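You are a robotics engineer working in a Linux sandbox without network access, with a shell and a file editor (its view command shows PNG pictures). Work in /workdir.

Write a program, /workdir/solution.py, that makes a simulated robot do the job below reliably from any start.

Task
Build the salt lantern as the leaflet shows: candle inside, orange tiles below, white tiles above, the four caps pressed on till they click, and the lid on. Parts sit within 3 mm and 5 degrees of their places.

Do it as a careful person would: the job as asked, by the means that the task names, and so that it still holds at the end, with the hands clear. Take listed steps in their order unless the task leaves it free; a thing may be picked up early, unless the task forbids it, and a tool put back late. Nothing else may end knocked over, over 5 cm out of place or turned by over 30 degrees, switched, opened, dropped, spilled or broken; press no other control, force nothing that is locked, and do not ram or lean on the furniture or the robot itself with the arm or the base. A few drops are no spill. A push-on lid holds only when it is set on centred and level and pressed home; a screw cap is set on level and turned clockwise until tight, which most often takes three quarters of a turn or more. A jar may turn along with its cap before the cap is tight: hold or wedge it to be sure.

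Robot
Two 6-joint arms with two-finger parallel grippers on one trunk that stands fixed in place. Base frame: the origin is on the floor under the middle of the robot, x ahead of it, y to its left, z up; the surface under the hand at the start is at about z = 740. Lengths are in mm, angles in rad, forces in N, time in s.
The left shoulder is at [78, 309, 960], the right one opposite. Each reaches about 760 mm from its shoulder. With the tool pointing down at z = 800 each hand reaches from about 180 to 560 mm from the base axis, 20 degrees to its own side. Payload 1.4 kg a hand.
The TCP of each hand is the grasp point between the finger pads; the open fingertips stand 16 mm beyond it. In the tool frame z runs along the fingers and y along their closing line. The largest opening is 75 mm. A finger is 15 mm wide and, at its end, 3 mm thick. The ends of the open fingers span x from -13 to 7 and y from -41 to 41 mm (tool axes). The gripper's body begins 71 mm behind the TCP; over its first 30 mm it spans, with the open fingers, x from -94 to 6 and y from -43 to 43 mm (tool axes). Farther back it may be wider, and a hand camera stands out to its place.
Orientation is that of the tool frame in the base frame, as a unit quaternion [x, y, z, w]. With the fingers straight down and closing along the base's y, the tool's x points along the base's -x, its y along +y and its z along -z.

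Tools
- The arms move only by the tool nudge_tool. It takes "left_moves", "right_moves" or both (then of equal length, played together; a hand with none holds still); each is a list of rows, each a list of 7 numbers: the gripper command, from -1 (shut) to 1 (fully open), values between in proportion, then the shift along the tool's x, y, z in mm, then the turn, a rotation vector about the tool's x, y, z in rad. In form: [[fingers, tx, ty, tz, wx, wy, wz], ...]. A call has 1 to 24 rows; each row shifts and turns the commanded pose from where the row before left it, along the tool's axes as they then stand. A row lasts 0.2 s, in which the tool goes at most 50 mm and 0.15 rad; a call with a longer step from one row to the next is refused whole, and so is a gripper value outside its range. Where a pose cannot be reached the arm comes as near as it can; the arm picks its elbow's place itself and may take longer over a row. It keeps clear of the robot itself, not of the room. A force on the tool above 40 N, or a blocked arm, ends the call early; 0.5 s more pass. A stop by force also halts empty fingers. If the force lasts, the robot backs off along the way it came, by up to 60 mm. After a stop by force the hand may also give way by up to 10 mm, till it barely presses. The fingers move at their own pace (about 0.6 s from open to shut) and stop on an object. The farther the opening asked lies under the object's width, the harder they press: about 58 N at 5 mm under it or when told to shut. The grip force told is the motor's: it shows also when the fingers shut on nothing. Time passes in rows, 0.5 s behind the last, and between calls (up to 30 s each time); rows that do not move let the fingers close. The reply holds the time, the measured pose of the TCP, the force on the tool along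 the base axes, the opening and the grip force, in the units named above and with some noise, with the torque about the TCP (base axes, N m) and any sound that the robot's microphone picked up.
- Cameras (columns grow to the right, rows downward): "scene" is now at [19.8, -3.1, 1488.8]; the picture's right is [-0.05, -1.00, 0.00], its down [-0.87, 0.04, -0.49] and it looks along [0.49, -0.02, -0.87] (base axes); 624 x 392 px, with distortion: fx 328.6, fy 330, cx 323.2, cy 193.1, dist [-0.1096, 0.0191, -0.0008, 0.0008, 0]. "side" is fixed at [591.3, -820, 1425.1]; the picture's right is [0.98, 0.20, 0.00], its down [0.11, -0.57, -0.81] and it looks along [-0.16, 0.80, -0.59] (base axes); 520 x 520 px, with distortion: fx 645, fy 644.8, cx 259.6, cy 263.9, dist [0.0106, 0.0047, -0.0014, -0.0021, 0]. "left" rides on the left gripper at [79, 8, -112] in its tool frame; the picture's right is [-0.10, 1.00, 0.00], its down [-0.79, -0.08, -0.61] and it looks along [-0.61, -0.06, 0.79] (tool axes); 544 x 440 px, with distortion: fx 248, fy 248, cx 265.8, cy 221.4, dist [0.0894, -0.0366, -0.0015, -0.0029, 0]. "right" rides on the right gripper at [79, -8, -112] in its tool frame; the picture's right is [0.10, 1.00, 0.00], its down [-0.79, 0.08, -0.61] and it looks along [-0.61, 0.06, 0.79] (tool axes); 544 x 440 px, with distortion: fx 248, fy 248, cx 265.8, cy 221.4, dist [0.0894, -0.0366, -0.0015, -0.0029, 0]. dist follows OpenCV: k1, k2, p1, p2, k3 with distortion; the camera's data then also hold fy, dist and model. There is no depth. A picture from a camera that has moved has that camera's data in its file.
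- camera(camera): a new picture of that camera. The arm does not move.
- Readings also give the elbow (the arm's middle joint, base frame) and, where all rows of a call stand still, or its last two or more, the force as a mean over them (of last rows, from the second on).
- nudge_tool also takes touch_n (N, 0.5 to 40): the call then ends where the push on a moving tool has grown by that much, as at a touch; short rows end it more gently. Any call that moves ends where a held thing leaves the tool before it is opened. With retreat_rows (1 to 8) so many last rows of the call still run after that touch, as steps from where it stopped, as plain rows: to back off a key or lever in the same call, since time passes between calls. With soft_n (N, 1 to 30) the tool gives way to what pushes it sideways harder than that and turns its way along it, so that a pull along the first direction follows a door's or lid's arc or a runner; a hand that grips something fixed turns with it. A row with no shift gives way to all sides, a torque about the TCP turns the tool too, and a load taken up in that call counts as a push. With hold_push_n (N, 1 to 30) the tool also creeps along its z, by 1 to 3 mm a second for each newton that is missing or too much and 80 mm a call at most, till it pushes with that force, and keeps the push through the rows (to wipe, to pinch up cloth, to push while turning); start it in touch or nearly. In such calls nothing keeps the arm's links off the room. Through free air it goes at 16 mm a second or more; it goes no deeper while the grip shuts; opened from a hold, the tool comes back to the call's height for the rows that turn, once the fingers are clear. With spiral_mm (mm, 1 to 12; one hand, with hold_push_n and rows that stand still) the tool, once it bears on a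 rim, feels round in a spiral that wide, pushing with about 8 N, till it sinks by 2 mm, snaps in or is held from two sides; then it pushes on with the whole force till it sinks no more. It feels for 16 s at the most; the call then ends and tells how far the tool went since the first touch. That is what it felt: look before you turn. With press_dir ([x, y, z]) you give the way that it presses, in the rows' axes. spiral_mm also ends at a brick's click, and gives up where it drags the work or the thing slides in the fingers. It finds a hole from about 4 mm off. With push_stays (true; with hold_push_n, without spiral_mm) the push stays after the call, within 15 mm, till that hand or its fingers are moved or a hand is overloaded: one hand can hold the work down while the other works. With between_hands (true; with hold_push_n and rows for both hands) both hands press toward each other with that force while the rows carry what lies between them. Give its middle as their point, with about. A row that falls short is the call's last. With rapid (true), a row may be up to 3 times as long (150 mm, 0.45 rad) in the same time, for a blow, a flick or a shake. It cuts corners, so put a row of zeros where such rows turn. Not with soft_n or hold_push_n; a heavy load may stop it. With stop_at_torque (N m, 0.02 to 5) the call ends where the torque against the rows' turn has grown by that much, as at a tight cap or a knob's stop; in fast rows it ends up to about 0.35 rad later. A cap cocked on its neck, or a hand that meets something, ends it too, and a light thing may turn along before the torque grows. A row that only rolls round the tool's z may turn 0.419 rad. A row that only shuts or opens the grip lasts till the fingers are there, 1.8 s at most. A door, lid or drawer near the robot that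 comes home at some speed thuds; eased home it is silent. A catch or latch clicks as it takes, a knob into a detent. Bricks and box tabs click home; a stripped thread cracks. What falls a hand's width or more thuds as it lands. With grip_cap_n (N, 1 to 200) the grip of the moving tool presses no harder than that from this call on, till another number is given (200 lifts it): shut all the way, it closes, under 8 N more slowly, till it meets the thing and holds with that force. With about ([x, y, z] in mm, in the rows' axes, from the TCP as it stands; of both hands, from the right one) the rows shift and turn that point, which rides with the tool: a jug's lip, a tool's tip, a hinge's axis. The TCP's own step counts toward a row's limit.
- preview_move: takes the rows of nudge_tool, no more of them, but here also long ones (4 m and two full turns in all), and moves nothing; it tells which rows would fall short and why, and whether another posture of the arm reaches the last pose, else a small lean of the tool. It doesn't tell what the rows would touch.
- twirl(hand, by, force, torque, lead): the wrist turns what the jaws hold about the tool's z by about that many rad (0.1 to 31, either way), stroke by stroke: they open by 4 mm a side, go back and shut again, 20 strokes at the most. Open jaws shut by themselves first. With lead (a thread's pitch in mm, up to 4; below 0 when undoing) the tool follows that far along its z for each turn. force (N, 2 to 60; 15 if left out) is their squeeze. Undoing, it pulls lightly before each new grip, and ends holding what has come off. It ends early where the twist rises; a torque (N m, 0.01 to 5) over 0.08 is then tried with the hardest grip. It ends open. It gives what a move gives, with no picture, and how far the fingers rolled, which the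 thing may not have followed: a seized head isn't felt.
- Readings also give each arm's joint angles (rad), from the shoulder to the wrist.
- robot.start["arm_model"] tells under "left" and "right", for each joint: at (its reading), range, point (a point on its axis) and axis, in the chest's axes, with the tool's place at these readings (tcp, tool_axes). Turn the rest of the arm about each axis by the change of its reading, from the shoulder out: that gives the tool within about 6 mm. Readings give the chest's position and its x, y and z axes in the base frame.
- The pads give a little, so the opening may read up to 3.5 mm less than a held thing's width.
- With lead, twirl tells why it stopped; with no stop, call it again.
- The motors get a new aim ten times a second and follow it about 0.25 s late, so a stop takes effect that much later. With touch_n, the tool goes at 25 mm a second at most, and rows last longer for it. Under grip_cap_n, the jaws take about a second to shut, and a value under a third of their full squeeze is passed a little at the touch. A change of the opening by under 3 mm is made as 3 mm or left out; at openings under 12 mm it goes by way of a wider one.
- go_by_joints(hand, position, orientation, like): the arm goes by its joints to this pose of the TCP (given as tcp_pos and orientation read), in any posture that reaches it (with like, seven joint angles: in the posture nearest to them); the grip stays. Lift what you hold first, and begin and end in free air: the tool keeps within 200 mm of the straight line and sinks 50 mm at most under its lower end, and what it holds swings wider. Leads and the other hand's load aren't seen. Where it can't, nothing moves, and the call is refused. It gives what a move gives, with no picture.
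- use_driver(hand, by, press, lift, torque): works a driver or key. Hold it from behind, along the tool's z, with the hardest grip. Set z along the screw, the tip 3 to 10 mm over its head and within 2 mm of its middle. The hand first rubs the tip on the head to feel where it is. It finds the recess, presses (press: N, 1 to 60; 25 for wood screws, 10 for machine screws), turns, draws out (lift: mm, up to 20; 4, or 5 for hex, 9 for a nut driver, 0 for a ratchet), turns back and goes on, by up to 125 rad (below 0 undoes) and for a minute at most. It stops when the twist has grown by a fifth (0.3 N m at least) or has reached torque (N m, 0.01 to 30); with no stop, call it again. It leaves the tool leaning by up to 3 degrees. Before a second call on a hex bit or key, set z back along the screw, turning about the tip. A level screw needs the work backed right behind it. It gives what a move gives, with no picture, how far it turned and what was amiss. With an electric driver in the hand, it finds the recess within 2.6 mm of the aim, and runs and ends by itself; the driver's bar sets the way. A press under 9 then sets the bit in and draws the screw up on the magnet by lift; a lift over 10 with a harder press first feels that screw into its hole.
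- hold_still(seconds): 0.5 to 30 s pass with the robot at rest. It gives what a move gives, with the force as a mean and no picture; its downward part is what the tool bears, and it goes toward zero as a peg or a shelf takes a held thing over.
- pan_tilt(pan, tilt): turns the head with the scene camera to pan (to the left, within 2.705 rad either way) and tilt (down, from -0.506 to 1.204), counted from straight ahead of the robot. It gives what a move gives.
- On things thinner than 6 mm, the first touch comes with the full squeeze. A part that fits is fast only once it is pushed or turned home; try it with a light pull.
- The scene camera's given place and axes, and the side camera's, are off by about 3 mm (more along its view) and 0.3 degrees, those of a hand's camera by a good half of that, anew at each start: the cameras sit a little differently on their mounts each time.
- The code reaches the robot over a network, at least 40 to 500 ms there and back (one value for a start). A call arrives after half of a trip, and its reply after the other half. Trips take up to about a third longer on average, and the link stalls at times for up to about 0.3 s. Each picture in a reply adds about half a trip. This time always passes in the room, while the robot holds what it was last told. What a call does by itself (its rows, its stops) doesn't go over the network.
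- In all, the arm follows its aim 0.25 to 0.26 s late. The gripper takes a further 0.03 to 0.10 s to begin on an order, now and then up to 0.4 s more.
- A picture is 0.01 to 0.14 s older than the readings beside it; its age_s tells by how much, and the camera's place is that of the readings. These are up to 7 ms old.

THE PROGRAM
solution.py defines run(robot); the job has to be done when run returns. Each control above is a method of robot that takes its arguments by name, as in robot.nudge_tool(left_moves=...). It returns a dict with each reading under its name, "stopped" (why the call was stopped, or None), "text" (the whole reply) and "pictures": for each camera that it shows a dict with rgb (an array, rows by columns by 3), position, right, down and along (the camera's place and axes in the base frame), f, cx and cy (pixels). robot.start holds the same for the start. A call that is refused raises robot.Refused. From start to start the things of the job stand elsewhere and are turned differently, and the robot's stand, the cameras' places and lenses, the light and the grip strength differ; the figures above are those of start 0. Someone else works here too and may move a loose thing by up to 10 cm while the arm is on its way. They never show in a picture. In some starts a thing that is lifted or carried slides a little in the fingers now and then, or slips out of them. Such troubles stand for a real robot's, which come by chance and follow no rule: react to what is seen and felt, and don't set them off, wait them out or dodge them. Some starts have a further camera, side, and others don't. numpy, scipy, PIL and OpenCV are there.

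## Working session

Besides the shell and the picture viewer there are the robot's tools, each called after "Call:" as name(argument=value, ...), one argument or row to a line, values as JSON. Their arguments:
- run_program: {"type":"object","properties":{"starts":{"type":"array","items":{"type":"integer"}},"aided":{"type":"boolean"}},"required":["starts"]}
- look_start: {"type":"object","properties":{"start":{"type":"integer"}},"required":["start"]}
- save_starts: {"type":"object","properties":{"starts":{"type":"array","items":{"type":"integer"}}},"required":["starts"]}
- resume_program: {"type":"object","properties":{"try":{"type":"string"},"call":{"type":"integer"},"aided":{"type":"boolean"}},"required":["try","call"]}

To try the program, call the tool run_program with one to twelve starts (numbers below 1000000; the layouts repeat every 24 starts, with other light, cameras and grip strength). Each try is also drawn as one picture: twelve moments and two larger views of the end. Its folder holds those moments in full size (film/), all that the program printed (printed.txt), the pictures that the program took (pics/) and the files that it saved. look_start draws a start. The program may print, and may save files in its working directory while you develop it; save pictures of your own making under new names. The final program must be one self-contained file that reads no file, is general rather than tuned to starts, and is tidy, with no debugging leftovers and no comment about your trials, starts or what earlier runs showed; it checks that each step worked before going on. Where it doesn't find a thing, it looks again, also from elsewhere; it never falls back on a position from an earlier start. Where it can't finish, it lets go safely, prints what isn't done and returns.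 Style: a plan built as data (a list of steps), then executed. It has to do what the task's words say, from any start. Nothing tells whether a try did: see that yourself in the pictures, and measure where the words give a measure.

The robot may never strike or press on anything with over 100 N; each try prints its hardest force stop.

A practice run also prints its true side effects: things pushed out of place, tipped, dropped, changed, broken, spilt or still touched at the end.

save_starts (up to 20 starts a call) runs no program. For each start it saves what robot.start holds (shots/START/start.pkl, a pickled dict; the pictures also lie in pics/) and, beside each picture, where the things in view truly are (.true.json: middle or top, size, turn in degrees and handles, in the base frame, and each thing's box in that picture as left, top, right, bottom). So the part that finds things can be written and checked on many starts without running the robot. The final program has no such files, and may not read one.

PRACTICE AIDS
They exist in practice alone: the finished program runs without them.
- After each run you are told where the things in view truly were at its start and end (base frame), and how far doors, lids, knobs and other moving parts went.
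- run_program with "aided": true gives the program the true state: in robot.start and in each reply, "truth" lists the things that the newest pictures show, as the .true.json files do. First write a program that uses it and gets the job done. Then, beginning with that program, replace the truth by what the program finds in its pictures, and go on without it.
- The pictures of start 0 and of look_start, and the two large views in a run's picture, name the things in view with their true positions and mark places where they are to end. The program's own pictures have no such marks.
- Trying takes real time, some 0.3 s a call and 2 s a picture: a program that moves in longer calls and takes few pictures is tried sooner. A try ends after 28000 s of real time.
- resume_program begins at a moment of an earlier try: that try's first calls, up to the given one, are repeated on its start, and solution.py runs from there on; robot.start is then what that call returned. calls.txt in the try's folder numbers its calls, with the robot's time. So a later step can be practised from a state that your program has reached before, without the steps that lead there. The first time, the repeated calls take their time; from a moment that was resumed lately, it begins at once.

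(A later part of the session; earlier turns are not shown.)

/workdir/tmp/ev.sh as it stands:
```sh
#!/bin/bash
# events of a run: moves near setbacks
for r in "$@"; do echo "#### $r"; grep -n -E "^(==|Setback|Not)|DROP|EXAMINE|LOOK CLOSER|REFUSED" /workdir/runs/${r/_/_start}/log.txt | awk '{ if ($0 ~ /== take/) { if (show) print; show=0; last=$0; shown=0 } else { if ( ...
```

Call:
run_program(
  starts=[135,136,137,138,139,140,141,142,143,144,145,146],
  aided=true,
)

```text
start 135: the program ran to its end; ended at 1343 s after 651 calls; force stops 0; side effects: none; picture: runs/026_start135/film.png
truly, at the start (base frame, mm): battery candle middle [383.0, 278.0, 771.0], turned 173.0 degrees; grooved post middle [501.0, 176.0, 822.0], turned 11.0 degrees; grooved post middle [514.0, 108.0, 822.0], turned 11.0 degrees; grooved post middle [583.0, 122.0, 822.0], turned -169.0 degrees; grooved post middle [569.0, 190.0, 822.0], turned -169.0 degrees; orange salt tile middle [384.0, -191.0, 777.0], turned -2.0 degrees; orange salt tile middle [503.0, -236.0, 777.0], turned -2.0 degrees; orange salt tile middle [381.0, -271.0, 777.0], turned -2.0 degrees; orange salt tile middle [499.0, -316.0, 777.0], turned -2.0 degrees; white salt tile middle [504.0, -196.0, 777.0], turned -2.0 degrees; white salt tile middle [383.0, -231.0, 777.0], turned -2.0 degrees; white salt tile middle [501.0, -276.0, 777.0], turned -2.0 degrees; white salt tile middle [379.0, -311.0, 777.0], turned -2.0 degrees; walnut top frame middle [350.0, 147.0, 759.0], turned -112.0 degrees; brass lantern lid middle [421.0, 385.0, 755.0], turned -179.0 degrees; brass cap middle [281.0, -265.0, 748.0], turned -17.0 degrees
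truly, at the end (base frame, mm): battery candle middle [480.0, -48.0, 791.0], turned 99.0 degrees; grooved post middle [527.0, -94.0, 824.0], turned 90.0 degrees; grooved post middle [433.0, -94.0, 824.0], turned 0.0 degrees; grooved post middle [527.0, 0.0, 824.0], turned 180.0 degrees; grooved post middle [433.0, 0.0, 824.0], turned -90.0 degrees; orange salt tile middle [527.0, -47.0, 793.0], turned 90.0 degrees; orange salt tile middle [480.0, -95.0, 793.0], turned 0.0 degrees; orange salt tile middle [433.0, -47.0, 793.0], turned 90.0 degrees; orange salt tile middle [480.0, 0.0, 793.0], turned 0.0 degrees; white salt tile middle [527.0, -48.0, 845.0], turned 90.0 degrees; white salt tile middle [433.0, -47.0, 845.0], turned 90.0 degrees; white salt tile middle [479.0, -95.0, 845.0], turned 0.0 degrees; white salt tile middle [480.0, 1.0, 845.0], turned 0.0 degrees; walnut top frame middle [480.0, -47.0, 878.0], turned -90.0 degrees; brass lantern lid middle [480.0, -47.0, 891.0], turned -180.0 degrees; brass cap middle [431.0, -96.0, 892.0], turned -46.0 degrees
Done: put the lid on.

start 136: the program ran to its end; ended at 1033 s after 590 calls; force stops 0; side effects: none; picture: runs/026_start136/film.png
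truly, at the start (base frame, mm): battery candle middle [246.0, 238.0, 771.0], turned 179.0 degrees; grooved post middle [492.0, 147.0, 822.0], turned -19.0 degrees; grooved post middle [470.0, 81.0, 822.0], turned -19.0 degrees; grooved post middle [536.0, 58.0, 822.0], turned 161.0 degrees; grooved post middle [559.0, 125.0, 822.0], turned 161.0 degrees; orange salt tile middle [299.0, -240.0, 777.0], turned -11.0 degrees; orange salt tile middle [409.0, -302.0, 777.0], turned -11.0 degrees; orange salt tile middle [283.0, -318.0, 777.0], turned -11.0 degrees; orange salt tile middle [394.0, -380.0, 777.0], turned -11.0 degrees; white salt tile middle [416.0, -262.0, 777.0], turned -11.0 degrees; white salt tile middle [291.0, -279.0, 777.0], turned -11.0 degrees; white salt tile middle [401.0, -341.0, 777.0], turned -11.0 degrees; white salt tile middle [276.0, -357.0, 777.0], turned -11.0 degrees; walnut top frame middle [273.0, 121.0, 759.0], turned -87.0 degrees; brass lantern lid middle [567.0, 311.0, 755.0], turned -20.0 degrees; brass cap middle [420.0, -489.0, 748.0], turned -139.0 degrees
truly, at the end (base frame, mm): battery candle middle [430.0, -97.0, 791.0], turned 44.0 degrees; grooved post middle [383.0, -51.0, 824.0], turned -90.0 degrees; grooved post middle [383.0, -144.0, 824.0], turned 0.0 degrees; grooved post middle [477.0, -145.0, 824.0], turned 90.0 degrees; grooved post middle [477.0, -51.0, 824.0], turned 180.0 degrees; orange salt tile middle [430.0, -145.0, 793.0], turned 0.0 degrees; orange salt tile middle [477.0, -98.0, 793.0], turned 90.0 degrees; orange salt tile middle [429.0, -51.0, 793.0], turned 0.0 degrees; orange salt tile middle [382.0, -98.0, 793.0], turned 90.0 degrees; white salt tile middle [477.0, -98.0, 845.0], turned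 90.0 degrees; white salt tile middle [383.0, -97.0, 845.0], turned 89.0 degrees; white salt tile middle [429.0, -145.0, 845.0], turned 0.0 degrees; white salt tile middle [429.0, -51.0, 845.0], turned 0.0 degrees; walnut top frame middle [430.0, -97.0, 878.0], turned -180.0 degrees; brass lantern lid middle [430.0, -97.0, 891.0], turned 0.0 degrees; brass cap middle [479.0, -49.0, 892.0], turned -37.0 degrees
Done: put the lid on.

start 137: the program ran to its end; ended at 1216 s after 639 calls; force stops 0; side effects: none; picture: runs/026_start137/film.png
truly, at the start (base frame, mm): battery candle middle [526.0, 305.0, 771.0], turned -44.0 degrees; grooved post middle [489.0, 71.0, 822.0], turned 11.0 degrees; grooved post middle [503.0, 2.0, 822.0], turned 11.0 degrees; grooved post middle [571.0, 15.0, 822.0], turned -169.0 degrees; grooved post middle [558.0, 84.0, 822.0], turned -169.0 degrees; orange salt tile middle [391.0, -275.0, 777.0], turned -6.0 degrees; orange salt tile middle [506.0, -327.0, 777.0], turned -6.0 degrees; orange salt tile middle [383.0, -354.0, 777.0], turned -6.0 degrees; orange salt tile middle [498.0, -407.0, 777.0], turned -6.0 degrees; white salt tile middle [510.0, -287.0, 777.0], turned -6.0 degrees; white salt tile middle [387.0, -315.0, 777.0], turned -6.0 degrees; white salt tile middle [502.0, -367.0, 777.0], turned -6.0 degrees; white salt tile middle [379.0, -394.0, 777.0], turned -6.0 degrees; walnut top frame middle [243.0, 12.0, 759.0], turned -118.0 degrees; brass lantern lid middle [275.0, 197.0, 755.0], turned -32.0 degrees; brass cap middle [199.0, -419.0, 748.0], turned -103.0 degrees
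truly, at the end (base frame, mm): battery candle middle [430.0, -147.0, 791.0], turned -15.0 degrees; grooved post middle [383.0, -194.0, 824.0], turned 0.0 degrees; grooved post middle [477.0, -194.0, 824.0], turned 90.0 degrees; grooved post middle [477.0, -100.0, 824.0], turned 179.0 degrees; grooved post middle [383.0, -100.0, 824.0], turned -90.0 degrees; orange salt tile middle [430.0, -100.0, 793.0], turned 0.0 degrees; orange salt tile middle [383.0, -147.0, 793.0], turned 90.0 degrees; orange salt tile middle [477.0, -147.0, 793.0], turned 90.0 degrees; orange salt tile middle [430.0, -195.0, 793.0], turned 0.0 degrees; white salt tile middle [429.0, -194.0, 845.0], turned 0.0 degrees; white salt tile middle [477.0, -147.0, 845.0], turned 90.0 degrees; white salt tile middle [383.0, -147.0, 845.0], turned 90.0 degrees; white salt tile middle [430.0, -100.0, 845.0], turned 0.0 degrees; walnut top frame middle [429.0, -148.0, 878.0], turned 180.0 degrees; brass lantern lid middle [429.0, -147.0, 891.0], turned 180.0 degrees; brass cap middle [381.0, -196.0, 892.0], turned -163.0 degrees
Done: put the lid on.

start 138: the program ran to its end; ended at 1189 s after 673 calls; force stops 0; side effects: none; picture: runs/026_start138/film.png
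truly, at the start (base frame, mm): battery candle middle [304.0, 155.0, 771.0], turned -45.0 degrees; grooved post middle [523.0, 93.0, 822.0], turned 0.0 degrees; grooved post middle [523.0, 23.0, 822.0], turned 0.0 degrees; grooved post middle [593.0, 23.0, 822.0], turned 180.0 degrees; grooved post middle [593.0, 93.0, 822.0], turned 180.0 degrees; orange salt tile middle [412.0, -307.0, 777.0], turned -1.0 degrees; orange salt tile middle [532.0, -348.0, 777.0], turned -1.0 degrees; orange salt tile middle [411.0, -387.0, 777.0], turned -1.0 degrees; orange salt tile middle [531.0, -428.0, 777.0], turned -1.0 degrees; white salt tile middle [532.0, -308.0, 777.0], turned -1.0 degrees; white salt tile middle [412.0, -347.0, 777.0], turned -1.0 degrees; white salt tile middle [531.0, -388.0, 777.0], turned -1.0 degrees; white salt tile middle [411.0, -427.0, 777.0], turned -1.0 degrees; walnut top frame middle [394.0, 32.0, 759.0], turned -92.0 degrees; brass lantern lid middle [607.0, 200.0, 755.0], turned 131.0 degrees; brass cap middle [302.0, -480.0, 748.0], turned 142.0 degrees
truly, at the end (base frame, mm): battery candle middle [480.0, -147.0, 791.0], turned -150.0 degrees; grooved post middle [433.0, -195.0, 824.0], turned 0.0 degrees; grooved post middle [527.0, -195.0, 824.0], turned 90.0 degrees; grooved post middle [433.0, -100.0, 824.0], turned -90.0 degrees; grooved post middle [527.0, -100.0, 824.0], turned -180.0 degrees; orange salt tile middle [480.0, -195.0, 793.0], turned 0.0 degrees; orange salt tile middle [432.0, -148.0, 793.0], turned 90.0 degrees; orange salt tile middle [527.0, -147.0, 793.0], turned 90.0 degrees; orange salt tile middle [479.0, -100.0, 793.0], turned 0.0 degrees; white salt tile middle [479.0, -195.0, 845.0], turned 0.0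 degrees; white salt tile middle [527.0, -148.0, 845.0], turned 90.0 degrees; white salt tile middle [480.0, -101.0, 845.0], turned 0.0 degrees; white salt tile middle [433.0, -148.0, 845.0], turned 90.0 degrees; walnut top frame middle [480.0, -148.0, 878.0], turned 180.0 degrees; brass lantern lid middle [480.0, -148.0, 891.0], turned 90.0 degrees; brass cap middle [529.0, -98.0, 892.0], turned -26.0 degrees
Setback: the right arm fell short: stopped in row 9 (right hand): the held thing left the tool; the commanded pose is now the measured one.
Setback: the right arm fell short: stopped in row 4 (right hand): the held thing left the tool; the commanded pose is now the measured one.
Done: put the lid on.

start 139: the program ran to its end; ended at 1263 s after 728 calls; force stops 0; side effects: none; picture: runs/026_start139/film.png
truly, at the start (base frame, mm): battery candle middle [506.0, 298.0, 771.0], turned 45.0 degrees; grooved post middle [456.0, 97.0, 822.0], turned 1.0 degrees; grooved post middle [457.0, 27.0, 822.0], turned 1.0 degrees; grooved post middle [527.0, 29.0, 822.0], turned -179.0 degrees; grooved post middle [526.0, 99.0, 822.0], turned -179.0 degrees; orange salt tile middle [301.0, -249.0, 777.0], turned 8.0 degrees; orange salt tile middle [426.0, -271.0, 777.0], turned 8.0 degrees; orange salt tile middle [313.0, -328.0, 777.0], turned 8.0 degrees; orange salt tile middle [437.0, -351.0, 777.0], turned 8.0 degrees; white salt tile middle [420.0, -232.0, 777.0], turned 8.0 degrees; white salt tile middle [307.0, -289.0, 777.0], turned 8.0 degrees; white salt tile middle [432.0, -311.0, 777.0], turned 8.0 degrees; white salt tile middle [319.0, -368.0, 777.0], turned 8.0 degrees; walnut top frame middle [309.0, 91.0, 759.0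], turned -60.0 degrees; brass lantern lid middle [368.0, 269.0, 755.0], turned 135.0 degrees; brass cap middle [461.0, -543.0, 748.0], turned 73.0 degrees
truly, at the end (base frame, mm): battery candle middle [430.0, -98.0, 791.0], turned 60.0 degrees; grooved post middle [383.0, -145.0, 824.0], turned 0.0 degrees; grooved post middle [477.0, -145.0, 824.0], turned 90.0 degrees; grooved post middle [477.0, -50.0, 824.0], turned 180.0 degrees; grooved post middle [383.0, -50.0, 824.0], turned -90.0 degrees; orange salt tile middle [383.0, -98.0, 793.0], turned 90.0 degrees; orange salt tile middle [477.0, -98.0, 793.0], turned 90.0 degrees; orange salt tile middle [430.0, -50.0, 793.0], turned 0.0 degrees; orange salt tile middle [430.0, -145.0, 793.0], turned 0.0 degrees; white salt tile middle [477.0, -98.0, 845.0], turned 90.0 degrees; white salt tile middle [383.0, -98.0, 845.0], turned 90.0 degrees; white salt tile middle [430.0, -145.0, 845.0], turned 0.0 degrees; white salt tile middle [430.0, -50.0, 845.0], turned 0.0 degrees; walnut top frame middle [429.0, -97.0, 878.0], turned 0.0 degrees; brass lantern lid middle [429.0, -96.0, 891.0], turned -180.0 degrees; brass cap middle [479.0, -48.0, 892.0], turned 155.0 degrees
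Setback: the right arm fell short: stopped in row 4 (right hand): the held thing left the tool; the commanded pose is now the measured one.
Setback: the right arm fell short: stopped in row 5 (right hand): the held thing left the tool; the commanded pose is now the measured one.
Setback: the right arm fell short: stopped in row 4 (right hand): the held thing left the tool; the commanded pose is now the measured one.
Done: put the lid on.

start 140: the program ran to its end; ended at 1137 s after 636 calls; force stops 0; side effects: none; picture: runs/026_start140/film.png
truly, at the start (base frame, mm): battery candle middle [313.0, 262.0, 771.0], turned 103.0 degrees; grooved post middle [507.0, 108.0, 822.0], turned 15.0 degrees; grooved post middle [525.0, 41.0, 822.0], turned 15.0 degrees; grooved post middle [593.0, 58.0, 822.0], turned -165.0 degrees; grooved post middle [575.0, 126.0, 822.0], turned -165.0 degrees; orange salt tile middle [328.0, -273.0, 777.0], turned -1.0 degrees; orange salt tile middle [447.0, -316.0, 777.0], turned -1.0 degrees; orange salt tile middle [326.0, -353.0, 777.0], turned -1.0 degrees; orange salt tile middle [445.0, -396.0, 777.0], turned -1.0 degrees; white salt tile middle [448.0, -276.0, 777.0], turned -1.0 degrees; white salt tile middle [327.0, -313.0, 777.0], turned -1.0 degrees; white salt tile middle [446.0, -356.0, 777.0], turned -1.0 degrees; white salt tile middle [325.0, -393.0, 777.0], turned -1.0 degrees; walnut top frame middle [305.0, -18.0, 759.0], turned -65.0 degrees; brass lantern lid middle [396.0, 176.0, 755.0], turned -3.0 degrees; brass cap middle [686.0, -389.0, 748.0], turned 153.0 degrees
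truly, at the end (base frame, mm): battery candle middle [480.0, -98.0, 791.0], turned 135.0 degrees; grooved post middle [433.0, -144.0, 824.0], turned 0.0 degrees; grooved post middle [527.0, -144.0, 824.0], turned 90.0 degrees; grooved post middle [527.0, -50.0, 824.0], turned 180.0 degrees; grooved post middle [433.0, -50.0, 824.0], turned -90.0 degrees; orange salt tile middle [433.0, -98.0, 793.0], turned 90.0 degrees; orange salt tile middle [480.0, -50.0, 793.0], turned 0.0 degrees; orange salt tile middle [480.0, -145.0, 793.0], turned 0.0 degrees; orange salt tile middle [527.0, -97.0, 793.0], turned 90.0 degrees; white salt tile middle [527.0, -97.0, 845.0], turned 91.0 degrees; white salt tile middle [480.0, -144.0, 845.0], turned 0.0 degrees; white salt tile middle [479.0, -50.0, 845.0], turned 0.0 degrees; white salt tile middle [433.0, -98.0, 845.0], turned 90.0 degrees; walnut top frame middle [480.0, -97.0, 878.0], turned 180.0 degrees; brass lantern lid middle [479.0, -98.0, 891.0], turned 0.0 degrees; brass cap middle [529.0, -48.0, 892.0], turned 154.0 degrees
Done: put the lid on.

start 141: the program ran to its end; ended at 1417 s after 651 calls; force stops 0; side effects: none; picture: runs/026_start141/film.png
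truly, at the start (base frame, mm): battery candle middle [573.0, -57.0, 771.0], turned -170.0 degrees; grooved post middle [503.0, 239.0, 822.0], turned -22.0 degrees; grooved post middle [476.0, 174.0, 822.0], turned -22.0 degrees; grooved post middle [541.0, 148.0, 822.0], turned 158.0 degrees; grooved post middle [567.0, 213.0, 822.0], turned 158.0 degrees; orange salt tile middle [328.0, -228.0, 777.0], turned 7.0 degrees; orange salt tile middle [452.0, -253.0, 777.0], turned 7.0 degrees; orange salt tile middle [337.0, -307.0, 777.0], turned 7.0 degrees; orange salt tile middle [461.0, -333.0, 777.0], turned 7.0 degrees; white salt tile middle [447.0, -214.0, 777.0], turned 7.0 degrees; white salt tile middle [332.0, -268.0, 777.0], turned 7.0 degrees; white salt tile middle [456.0, -293.0, 777.0], turned 7.0 degrees; white salt tile middle [342.0, -347.0, 777.0], turned 7.0 degrees; walnut top frame middle [220.0, 55.0, 759.0], turned -90.0 degrees; brass lantern lid middle [363.0, 375.0, 755.0], turned -1.0 degrees; brass cap middle [624.0, -342.0, 748.0], turned 147.0 degrees
truly, at the end (base frame, mm): battery candle middle [429.0, -47.0, 791.0], turned 175.0 degrees; grooved post middle [383.0, 0.0, 824.0], turned -90.0 degrees; grooved post middle [383.0, -94.0, 824.0], turned 0.0 degrees; grooved post middle [477.0, -95.0, 824.0], turned 90.0 degrees; grooved post middle [477.0, 0.0, 824.0], turned 180.0 degrees; orange salt tile middle [383.0, -48.0, 793.0], turned 90.0 degrees; orange salt tile middle [430.0, 0.0, 793.0], turned 0.0 degrees; orange salt tile middle [478.0, -48.0, 793.0], turned 90.0 degrees; orange salt tile middle [430.0, -94.0, 793.0], turned 0.0 degrees; white salt tile middle [431.0, -94.0, 845.0], turned 0.0 degrees; white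 salt tile middle [430.0, 0.0, 845.0], turned 0.0 degrees; white salt tile middle [383.0, -47.0, 845.0], turned 90.0 degrees; white salt tile middle [478.0, -48.0, 845.0], turned 90.0 degrees; walnut top frame middle [431.0, -48.0, 878.0], turned 0.0 degrees; brass lantern lid middle [430.0, -48.0, 891.0], turned 0.0 degrees; brass cap middle [479.0, -96.0, 892.0], turned -95.0 degrees
Done: put the lid on.

start 142: the program ran to its end; ended at 1301 s after 704 calls; force stops 0; side effects: none; picture: runs/026_start142/film.png
truly, at the start (base frame, mm): battery candle middle [510.0, 190.0, 771.0], turned 151.0 degrees; grooved post middle [457.0, 65.0, 822.0], turned 3.0 degrees; grooved post middle [460.0, -4.0, 822.0], turned 3.0 degrees; grooved post middle [530.0, -1.0, 822.0], turned -177.0 degrees; grooved post middle [527.0, 69.0, 822.0], turned -177.0 degrees; orange salt tile middle [346.0, -324.0, 777.0], turned -6.0 degrees; orange salt tile middle [460.0, -377.0, 777.0], turned -6.0 degrees; orange salt tile middle [337.0, -404.0, 777.0], turned -6.0 degrees; orange salt tile middle [452.0, -457.0, 777.0], turned -6.0 degrees; white salt tile middle [465.0, -337.0, 777.0], turned -6.0 degrees; white salt tile middle [341.0, -364.0, 777.0], turned -6.0 degrees; white salt tile middle [456.0, -417.0, 777.0], turned -6.0 degrees; white salt tile middle [332.0, -444.0, 777.0], turned -6.0 degrees; walnut top frame middle [285.0, 42.0, 759.0], turned -95.0 degrees; brass lantern lid middle [361.0, 279.0, 755.0], turned -172.0 degrees; brass cap middle [522.0, -531.0, 748.0], turned 78.0 degrees
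truly, at the end (base frame, mm): battery candle middle [430.0, -148.0, 791.0], turned 61.0 degrees; grooved post middle [477.0, -194.0, 824.0], turned 90.0 degrees; grooved post middle [383.0, -194.0, 824.0], turned 0.0 degrees; grooved post middle [477.0, -100.0, 824.0], turned 180.0 degrees; grooved post middle [383.0, -100.0, 824.0], turned -90.0 degrees; orange salt tile middle [430.0, -194.0, 793.0], turned 0.0 degrees; orange salt tile middle [477.0, -148.0, 793.0], turned 90.0 degrees; orange salt tile middle [383.0, -146.0, 793.0], turned 90.0 degrees; orange salt tile middle [430.0, -100.0, 793.0], turned 0.0 degrees; white salt tile middle [383.0, -147.0, 845.0], turned 90.0 degrees; white salt tile middle [430.0, -194.0, 845.0], turned 0.0 degrees; white salt tile middle [477.0, -148.0, 845.0], turned 90.0 degrees; white salt tile middle [430.0, -100.0, 845.0], turned 0.0 degrees; walnut top frame middle [430.0, -146.0, 878.0], turned 180.0 degrees; brass lantern lid middle [429.0, -146.0, 891.0], turned 180.0 degrees; brass cap middle [479.0, -98.0, 892.0], turned -163.0 degrees
Setback: the orange tile doesn't sit in its place.
Setback: no orange tile can be taken where it is.
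Done: put the lid on.

start 143: the program ran to its end; ended at 1113 s after 636 calls; force stops 0; side effects: none; picture: runs/026_start143/film.png
truly, at the start (base frame, mm): battery candle middle [617.0, 233.0, 771.0], turned -156.0 degrees; grooved post middle [469.0, 189.0, 822.0], turned -2.0 degrees; grooved post middle [467.0, 119.0, 822.0], turned -2.0 degrees; grooved post middle [537.0, 117.0, 822.0], turned 178.0 degrees; grooved post middle [539.0, 186.0, 822.0], turned 178.0 degrees; orange salt tile middle [279.0, -272.0, 777.0], turned -3.0 degrees; orange salt tile middle [397.0, -318.0, 777.0], turned -3.0 degrees; orange salt tile middle [275.0, -352.0, 777.0], turned -3.0 degrees; orange salt tile middle [392.0, -398.0, 777.0], turned -3.0 degrees; white salt tile middle [399.0, -278.0, 777.0], turned -3.0 degrees; white salt tile middle [277.0, -312.0, 777.0], turned -3.0 degrees; white salt tile middle [395.0, -358.0, 777.0], turned -3.0 degrees; white salt tile middle [273.0, -391.0, 777.0], turned -3.0 degrees; walnut top frame middle [329.0, 113.0, 759.0], turned -79.0 degrees; brass lantern lid middle [253.0, 306.0, 755.0], turned -80.0 degrees; brass cap middle [552.0, -286.0, 748.0], turned -173.0 degrees
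truly, at the end (base frame, mm): battery candle middle [430.0, -97.0, 791.0], turned -156.0 degrees; grooved post middle [383.0, -144.0, 824.0], turned 0.0 degrees; grooved post middle [383.0, -50.0, 824.0], turned -90.0 degrees; grooved post middle [477.0, -50.0, 824.0], turned 180.0 degrees; grooved post middle [477.0, -145.0, 824.0], turned 90.0 degrees; orange salt tile middle [383.0, -97.0, 793.0], turned 90.0 degrees; orange salt tile middle [477.0, -98.0, 793.0], turned 90.0 degrees; orange salt tile middle [430.0, -145.0, 793.0], turned 0.0 degrees; orange salt tile middle [429.0, -50.0, 793.0], turned 0.0 degrees; white salt tile middle [477.0, -97.0, 845.0], turned 90.0 degrees; white salt tile middle [430.0, -145.0, 845.0], turned 0.0 degrees; white salt tile middle [383.0, -98.0, 845.0], turned 90.0 degrees; white salt tile middle [429.0, -50.0, 845.0], turned 0.0 degrees; walnut top frame middle [430.0, -98.0, 878.0], turned -90.0 degrees; brass lantern lid middle [430.0, -98.0, 891.0], turned 179.0 degrees; brass cap middle [381.0, -146.0, 892.0], turned -18.0 degrees
Done: put the lid on.

start 144: the program ran to its end; ended at 1328 s after 715 calls; force stops 0; side effects: none; picture: runs/026_start144/film.png
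truly, at the start (base frame, mm): battery candle middle [574.0, 345.0, 771.0], turned 95.0 degrees; grooved post middle [497.0, 186.0, 822.0], turned 5.0 degrees; grooved post middle [503.0, 116.0, 822.0], turned 5.0 degrees; grooved post middle [573.0, 121.0, 822.0], turned -175.0 degrees; grooved post middle [567.0, 191.0, 822.0], turned -175.0 degrees; orange salt tile middle [432.0, -232.0, 777.0], turned 5.0 degrees; orange salt tile middle [555.0, -261.0, 777.0], turned 5.0 degrees; orange salt tile middle [439.0, -311.0, 777.0], turned 5.0 degrees; orange salt tile middle [563.0, -341.0, 777.0], turned 5.0 degrees; white salt tile middle [552.0, -221.0, 777.0], turned 5.0 degrees; white salt tile middle [436.0, -271.0, 777.0], turned 5.0 degrees; white salt tile middle [559.0, -301.0, 777.0], turned 5.0 degrees; white salt tile middle [443.0, -351.0, 777.0], turned 5.0 degrees; walnut top frame middle [368.0, 134.0, 759.0], turned -89.0 degrees; brass lantern lid middle [424.0, 318.0, 755.0], turned -180.0 degrees; brass cap middle [241.0, -141.0, 748.0], turned -149.0 degrees
truly, at the end (base frame, mm): battery candle middle [480.0, -48.0, 791.0], turned 94.0 degrees; grooved post middle [433.0, -94.0, 824.0], turned 0.0 degrees; grooved post middle [527.0, -94.0, 824.0], turned 90.0 degrees; grooved post middle [527.0, 0.0, 824.0], turned 179.0 degrees; grooved post middle [433.0, 0.0, 824.0], turned -90.0 degrees; orange salt tile middle [527.0, -47.0, 793.0], turned 90.0 degrees; orange salt tile middle [480.0, -94.0, 793.0], turned 0.0 degrees; orange salt tile middle [480.0, 0.0, 793.0], turned 0.0 degrees; orange salt tile middle [433.0, -47.0, 793.0], turned 90.0 degrees; white salt tile middle [480.0, -94.0, 845.0], turned 0.0 degrees; white salt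 tile middle [527.0, -47.0, 845.0], turned 90.0 degrees; white salt tile middle [433.0, -47.0, 845.0], turned 90.0 degrees; white salt tile middle [480.0, 0.0, 845.0], turned 0.0 degrees; walnut top frame middle [481.0, -47.0, 878.0], turned -90.0 degrees; brass lantern lid middle [480.0, -46.0, 891.0], turned -180.0 degrees; brass cap middle [431.0, 2.0, 892.0], turned -104.0 degrees
Setback: the cap isn't where it was.
Done: put the lid on.

start 145: the program ran to its end; ended at 1259 s after 717 calls; force stops 0; side effects: none; picture: runs/026_start145/film.png
truly, at the start (base frame, mm): battery candle middle [594.0, 366.0, 771.0], turned -154.0 degrees; grooved post middle [548.0, 161.0, 822.0], turned -10.0 degrees; grooved post middle [536.0, 92.0, 822.0], turned -10.0 degrees; grooved post middle [605.0, 80.0, 822.0], turned 170.0 degrees; grooved post middle [617.0, 149.0, 822.0], turned 170.0 degrees; orange salt tile middle [399.0, -188.0, 777.0], turned 9.0 degrees; orange salt tile middle [524.0, -209.0, 777.0], turned 9.0 degrees; orange salt tile middle [411.0, -267.0, 777.0], turned 9.0 degrees; orange salt tile middle [536.0, -288.0, 777.0], turned 9.0 degrees; white salt tile middle [517.0, -169.0, 777.0], turned 9.0 degrees; white salt tile middle [405.0, -227.0, 777.0], turned 9.0 degrees; white salt tile middle [530.0, -248.0, 777.0], turned 9.0 degrees; white salt tile middle [417.0, -306.0, 777.0], turned 9.0 degrees; walnut top frame middle [363.0, 158.0, 759.0], turned -82.0 degrees; brass lantern lid middle [329.0, 366.0, 755.0], turned -67.0 degrees; brass cap middle [623.0, -346.0, 748.0], turned -116.0 degrees
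truly, at the end (base frame, mm): battery candle middle [480.0, -47.0, 791.0], turned -94.0 degrees; grooved post middle [433.0, -94.0, 824.0], turned 0.0 degrees; grooved post middle [433.0, 0.0, 824.0], turned -90.0 degrees; grooved post middle [527.0, -95.0, 824.0], turned 90.0 degrees; grooved post middle [527.0, 0.0, 824.0], turned 179.0 degrees; orange salt tile middle [527.0, -48.0, 793.0], turned 90.0 degrees; orange salt tile middle [480.0, -95.0, 793.0], turned 0.0 degrees; orange salt tile middle [480.0, 0.0, 793.0], turned 0.0 degrees; orange salt tile middle [433.0, -48.0, 793.0], turned 90.0 degrees; white salt tile middle [480.0, -94.0, 845.0], turned 0.0 degrees; white salt tile middle [527.0, -48.0, 845.0], turned 90.0 degrees; white salt tile middle [433.0, -47.0, 845.0], turned 90.0 degrees; white salt tile middle [480.0, 0.0, 845.0], turned 0.0 degrees; walnut top frame middle [481.0, -47.0, 878.0], turned -90.0 degrees; brass lantern lid middle [481.0, -47.0, 891.0], turned -180.0 degrees; brass cap middle [431.0, -96.0, 892.0], turned -27.0 degrees
Done: put the lid on.

start 146: the program ran to its end; ended at 1285 s after 671 calls; force stops 0; side effects: none; picture: runs/026_start146/film.png
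truly, at the start (base frame, mm): battery candle middle [433.0, 367.0, 771.0], turned -57.0 degrees; grooved post middle [602.0, 165.0, 822.0], turned -24.0 degrees; grooved post middle [573.0, 101.0, 822.0], turned -24.0 degrees; grooved post middle [637.0, 72.0, 822.0], turned 156.0 degrees; grooved post middle [666.0, 136.0, 822.0], turned 156.0 degrees; orange salt tile middle [446.0, -250.0, 777.0], turned -8.0 degrees; orange salt tile middle [559.0, -307.0, 777.0], turned -8.0 degrees; orange salt tile middle [435.0, -329.0, 777.0], turned -8.0 degrees; orange salt tile middle [548.0, -386.0, 777.0], turned -8.0 degrees; white salt tile middle [565.0, -267.0, 777.0], turned -8.0 degrees; white salt tile middle [440.0, -289.0, 777.0], turned -8.0 degrees; white salt tile middle [553.0, -346.0, 777.0], turned -8.0 degrees; white salt tile middle [429.0, -369.0, 777.0], turned -8.0 degrees; walnut top frame middle [324.0, -17.0, 759.0], turned -112.0 degrees; brass lantern lid middle [448.0, 214.0, 755.0], turned -53.0 degrees; brass cap middle [461.0, -480.0, 748.0], turned -25.0 degrees
truly, at the end (base frame, mm): battery candle middle [530.0, -98.0, 791.0], turned -74.0 degrees; grooved post middle [483.0, -50.0, 824.0], turned -90.0 degrees; grooved post middle [483.0, -145.0, 824.0], turned 0.0 degrees; grooved post middle [577.0, -144.0, 824.0], turned 90.0 degrees; grooved post middle [577.0, -51.0, 824.0], turned -180.0 degrees; orange salt tile middle [577.0, -97.0, 793.0], turned 90.0 degrees; orange salt tile middle [530.0, -144.0, 793.0], turned 0.0 degrees; orange salt tile middle [483.0, -98.0, 793.0], turned 90.0 degrees; orange salt tile middle [530.0, -50.0, 793.0], turned 0.0 degrees; white salt tile middle [529.0, -145.0, 845.0], turned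 0.0 degrees; white salt tile middle [577.0, -98.0, 845.0], turned 90.0 degrees; white salt tile middle [483.0, -98.0, 845.0], turned 90.0 degrees; white salt tile middle [530.0, -50.0, 845.0], turned 0.0 degrees; walnut top frame middle [530.0, -97.0, 878.0], turned -179.0 degrees; brass lantern lid middle [530.0, -96.0, 891.0], turned -89.0 degrees; brass cap middle [481.0, -147.0, 892.0], turned -12.0 degrees
Done: put the lid on.
```

```bash
cd /workdir && ls && cp -r src tmp/src_v6 && wc -l src/*.py && tmp/ev.sh 026_138 026_139 026_142 | cut -c1-220 | head -150
```

```text
old
pics
runs
shots
solution.py
src
start0
tmp
   177 src/a_geom.py
   222 src/b_shapes.py
   277 src/c_vision.py
   323 src/d_world.py
   336 src/e_motion.py
   154 src/f_survey.py
   256 src/g_plan.py
   219 src/h_find.py
   194 src/i_hand.py
   186 src/j_run.py
   209 src/z_dev.py
  2553 total
#### 026_138
207:== take orange tile [407.9 -311.6 777.2] right tilt 25 head -1 w7 cost 2.9 pinch [10.0 0.0 45.0] -> [477.6 -104.8 793.0] tilt 25 head -0 move 7 t=407
225:Setback:  row 9 (right hand): the held thing left the tool
232:   EXAMINE orange tile [418.8 -323.0 765.0] v59..61 seats 3 -> [409.2 -314.8 777.2] lean 172 yaw 179  TRUE orange [3.8 4.8 0.8] tilt 9 yaw -1.0
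233:== take orange tile [409.2 -314.8 777.2] right tilt 25 head -1 w7 cost 5.3 pinch [-10.0 0.0 45.0] -> [476.6 -198.9 793.0] tilt 25 head -0 move 8 t=464
453:== take frame [391.9 28.0 759.3] right tilt 30 head 87 w33 cost 2.5 pinch [0.0 46.5 6.8] -> [477.0 -151.9 877.7] tilt 30 head -0 move 15 t=818
469:Setback:  row 4 (right hand): the held thing left the tool
476:   EXAMINE frame [391.9 27.9 740.0] v119..121 seats 1 -> [388.2 26.1 759.9] lean 0 yaw -3  TRUE walnut [2.8 3.9 -0.9] tilt 0 yaw -92.0
477:== take frame [388.2 26.1 759.9] right tilt 40 head 87 w33 cost 3.1 pinch [0.0 46.5 7.1] -> [477.0 -152.1 877.7] tilt 40 head -0 move 16 t=876
#### 026_139
220:== take orange tile [299.2 -245.6 777.1] right tilt 15 head 9 w7 cost 3.3 pinch [0.0 0.0 45.0] -> [427.8 -140.4 792.9] tilt 15 head -0 move 7 t=406
237:Setback:  row 4 (right hand): the held thing left the tool
244:   EXAMINE orange tile [302.1 -251.5 765.0] v63..65 seats 3 -> [297.3 -246.9 779.5] lean 177 yaw 8  TRUE orange [3.7 -2.1 -1.5] tilt 0 yaw 8.0
245:== take orange tile [297.3 -246.9 779.5] right tilt 19 head 8 w7 cost 4.9 pinch [0.0 0.0 45.0] -> [380.8 -93.3 793.0] tilt 20 head 90 move 8 t=467
267:Setback:  row 5 (right hand): the held thing left the tool
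274:   EXAMINE orange tile [304.6 -247.9 765.1] v72..74 seats 3 -> [299.4 -242.7 777.4] lean 169 yaw -172  TRUE orange [1.6 -3.3 0.6] tilt 11 yaw 8.0
275:== take orange tile [299.4 -242.7 777.4] right tilt 15 head 8 w7 cost 7.2 pinch [-10.0 0.0 45.0] -> [380.7 -93.4 793.0] tilt 15 head 90 move 9 t=532
520:== take cap [458.8 -540.4 748.4] right tilt 30 head -15 w18 cost 4.9 pinch [-0.0 -0.0 4.5] -> [475.9 -45.1 891.7] tilt 30 head 75 move 17 t=920
540:Setback:  row 4 (right hand): the held thing left the tool
547:   EXAMINE cap [458.1 -541.7 740.0] v138..140 seats 0 -> [454.5 -536.6 748.5] lean 0 yaw 20  TRUE brass  [1.5 -2.4 -0.5] tilt 0 yaw 69.0
548:== take cap [548.7 -114.0 748.2] right tilt 30 head 90 w18 cost 8.5 pinch [-0.0 0.0 4.5] -> [476.0 -143.5 891.5] tilt 30 head 0 move 18 t=973
675:== take lid [363.6 272.2 754.6] left tilt 30 head -90 w20 cost 0.0 pinch [-0.0 -0.0 24.0] -> [426.4 -94.3 892.0] tilt 30 head -45 move 22 t=1176
708:   LOOK CLOSER lid call 713
712:   EXAMINE lid [426.7 -94.6 892.0] v179..181 seats 1 -> [425.1 -93.3 891.4] lean 0 yaw 0 SEATED TRUE brass  [3.9 -2.7 -0.4] tilt 0 yaw -180.0
#### 026_142
237:== take orange tile [339.5 -324.8 777.3] right tilt 25 head -6 w7 cost 3.0 pinch [0.0 0.0 45.0] -> [423.1 -193.8 793.1] tilt 25 head 0 move 7 t=455
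266:   LOOK CLOSER orange tile call 272
270:   EXAMINE orange tile [423.0 -193.6 793.1] v69..71 seats 1 -> [423.0 -193.2 793.1] lean 1 yaw -180 SEATED TRUE orange [7.0 -0.8 -0.1] tilt 0 yaw 0.0
272:== take orange tile [446.5 -456.8 777.3] right tilt 25 head -6 w7 cost 3.1 pinch [0.0 0.0 45.0] -> [422.4 -99.7 793.1] tilt 25 head 0 move 8 t=543
302:== take orange tile [454.6 -376.9 777.3] right tilt 25 head -6 w7 cost 3.4 pinch [0.0 0.0 45.0] -> [469.9 -146.3 793.1] tilt 25 head 90 move 9 t=595
336:   LOOK CLOSER orange tile call 348
340:   EXAMINE orange tile [469.4 -146.3 793.1] v87..89 seats 1 -> [468.6 -151.8 836.3] lean 72 yaw -101  TRUE orange [8.4 4.8 -42.3] tilt 0 yaw 90.0
341:Setback: the orange tile doesn't sit in its place.
343:Setback: no orange tile can be taken where it is.
350:   EXAMINE orange tile [490.2 -166.0 767.0] v91..93 seats 1 -> [469.3 -146.4 793.1] lean 0 yaw -90 SEATED TRUE orange [7.7 -0.6 0.9] tilt 0 yaw 90.0
353:== take white tile [326.5 -444.3 777.3] right tilt 25 head -6 w7 cost 0.0 pinch [10.0 0.0 45.0] -> [422.0 -99.8 845.2] tilt 25 head 0 move 10 t=737
```

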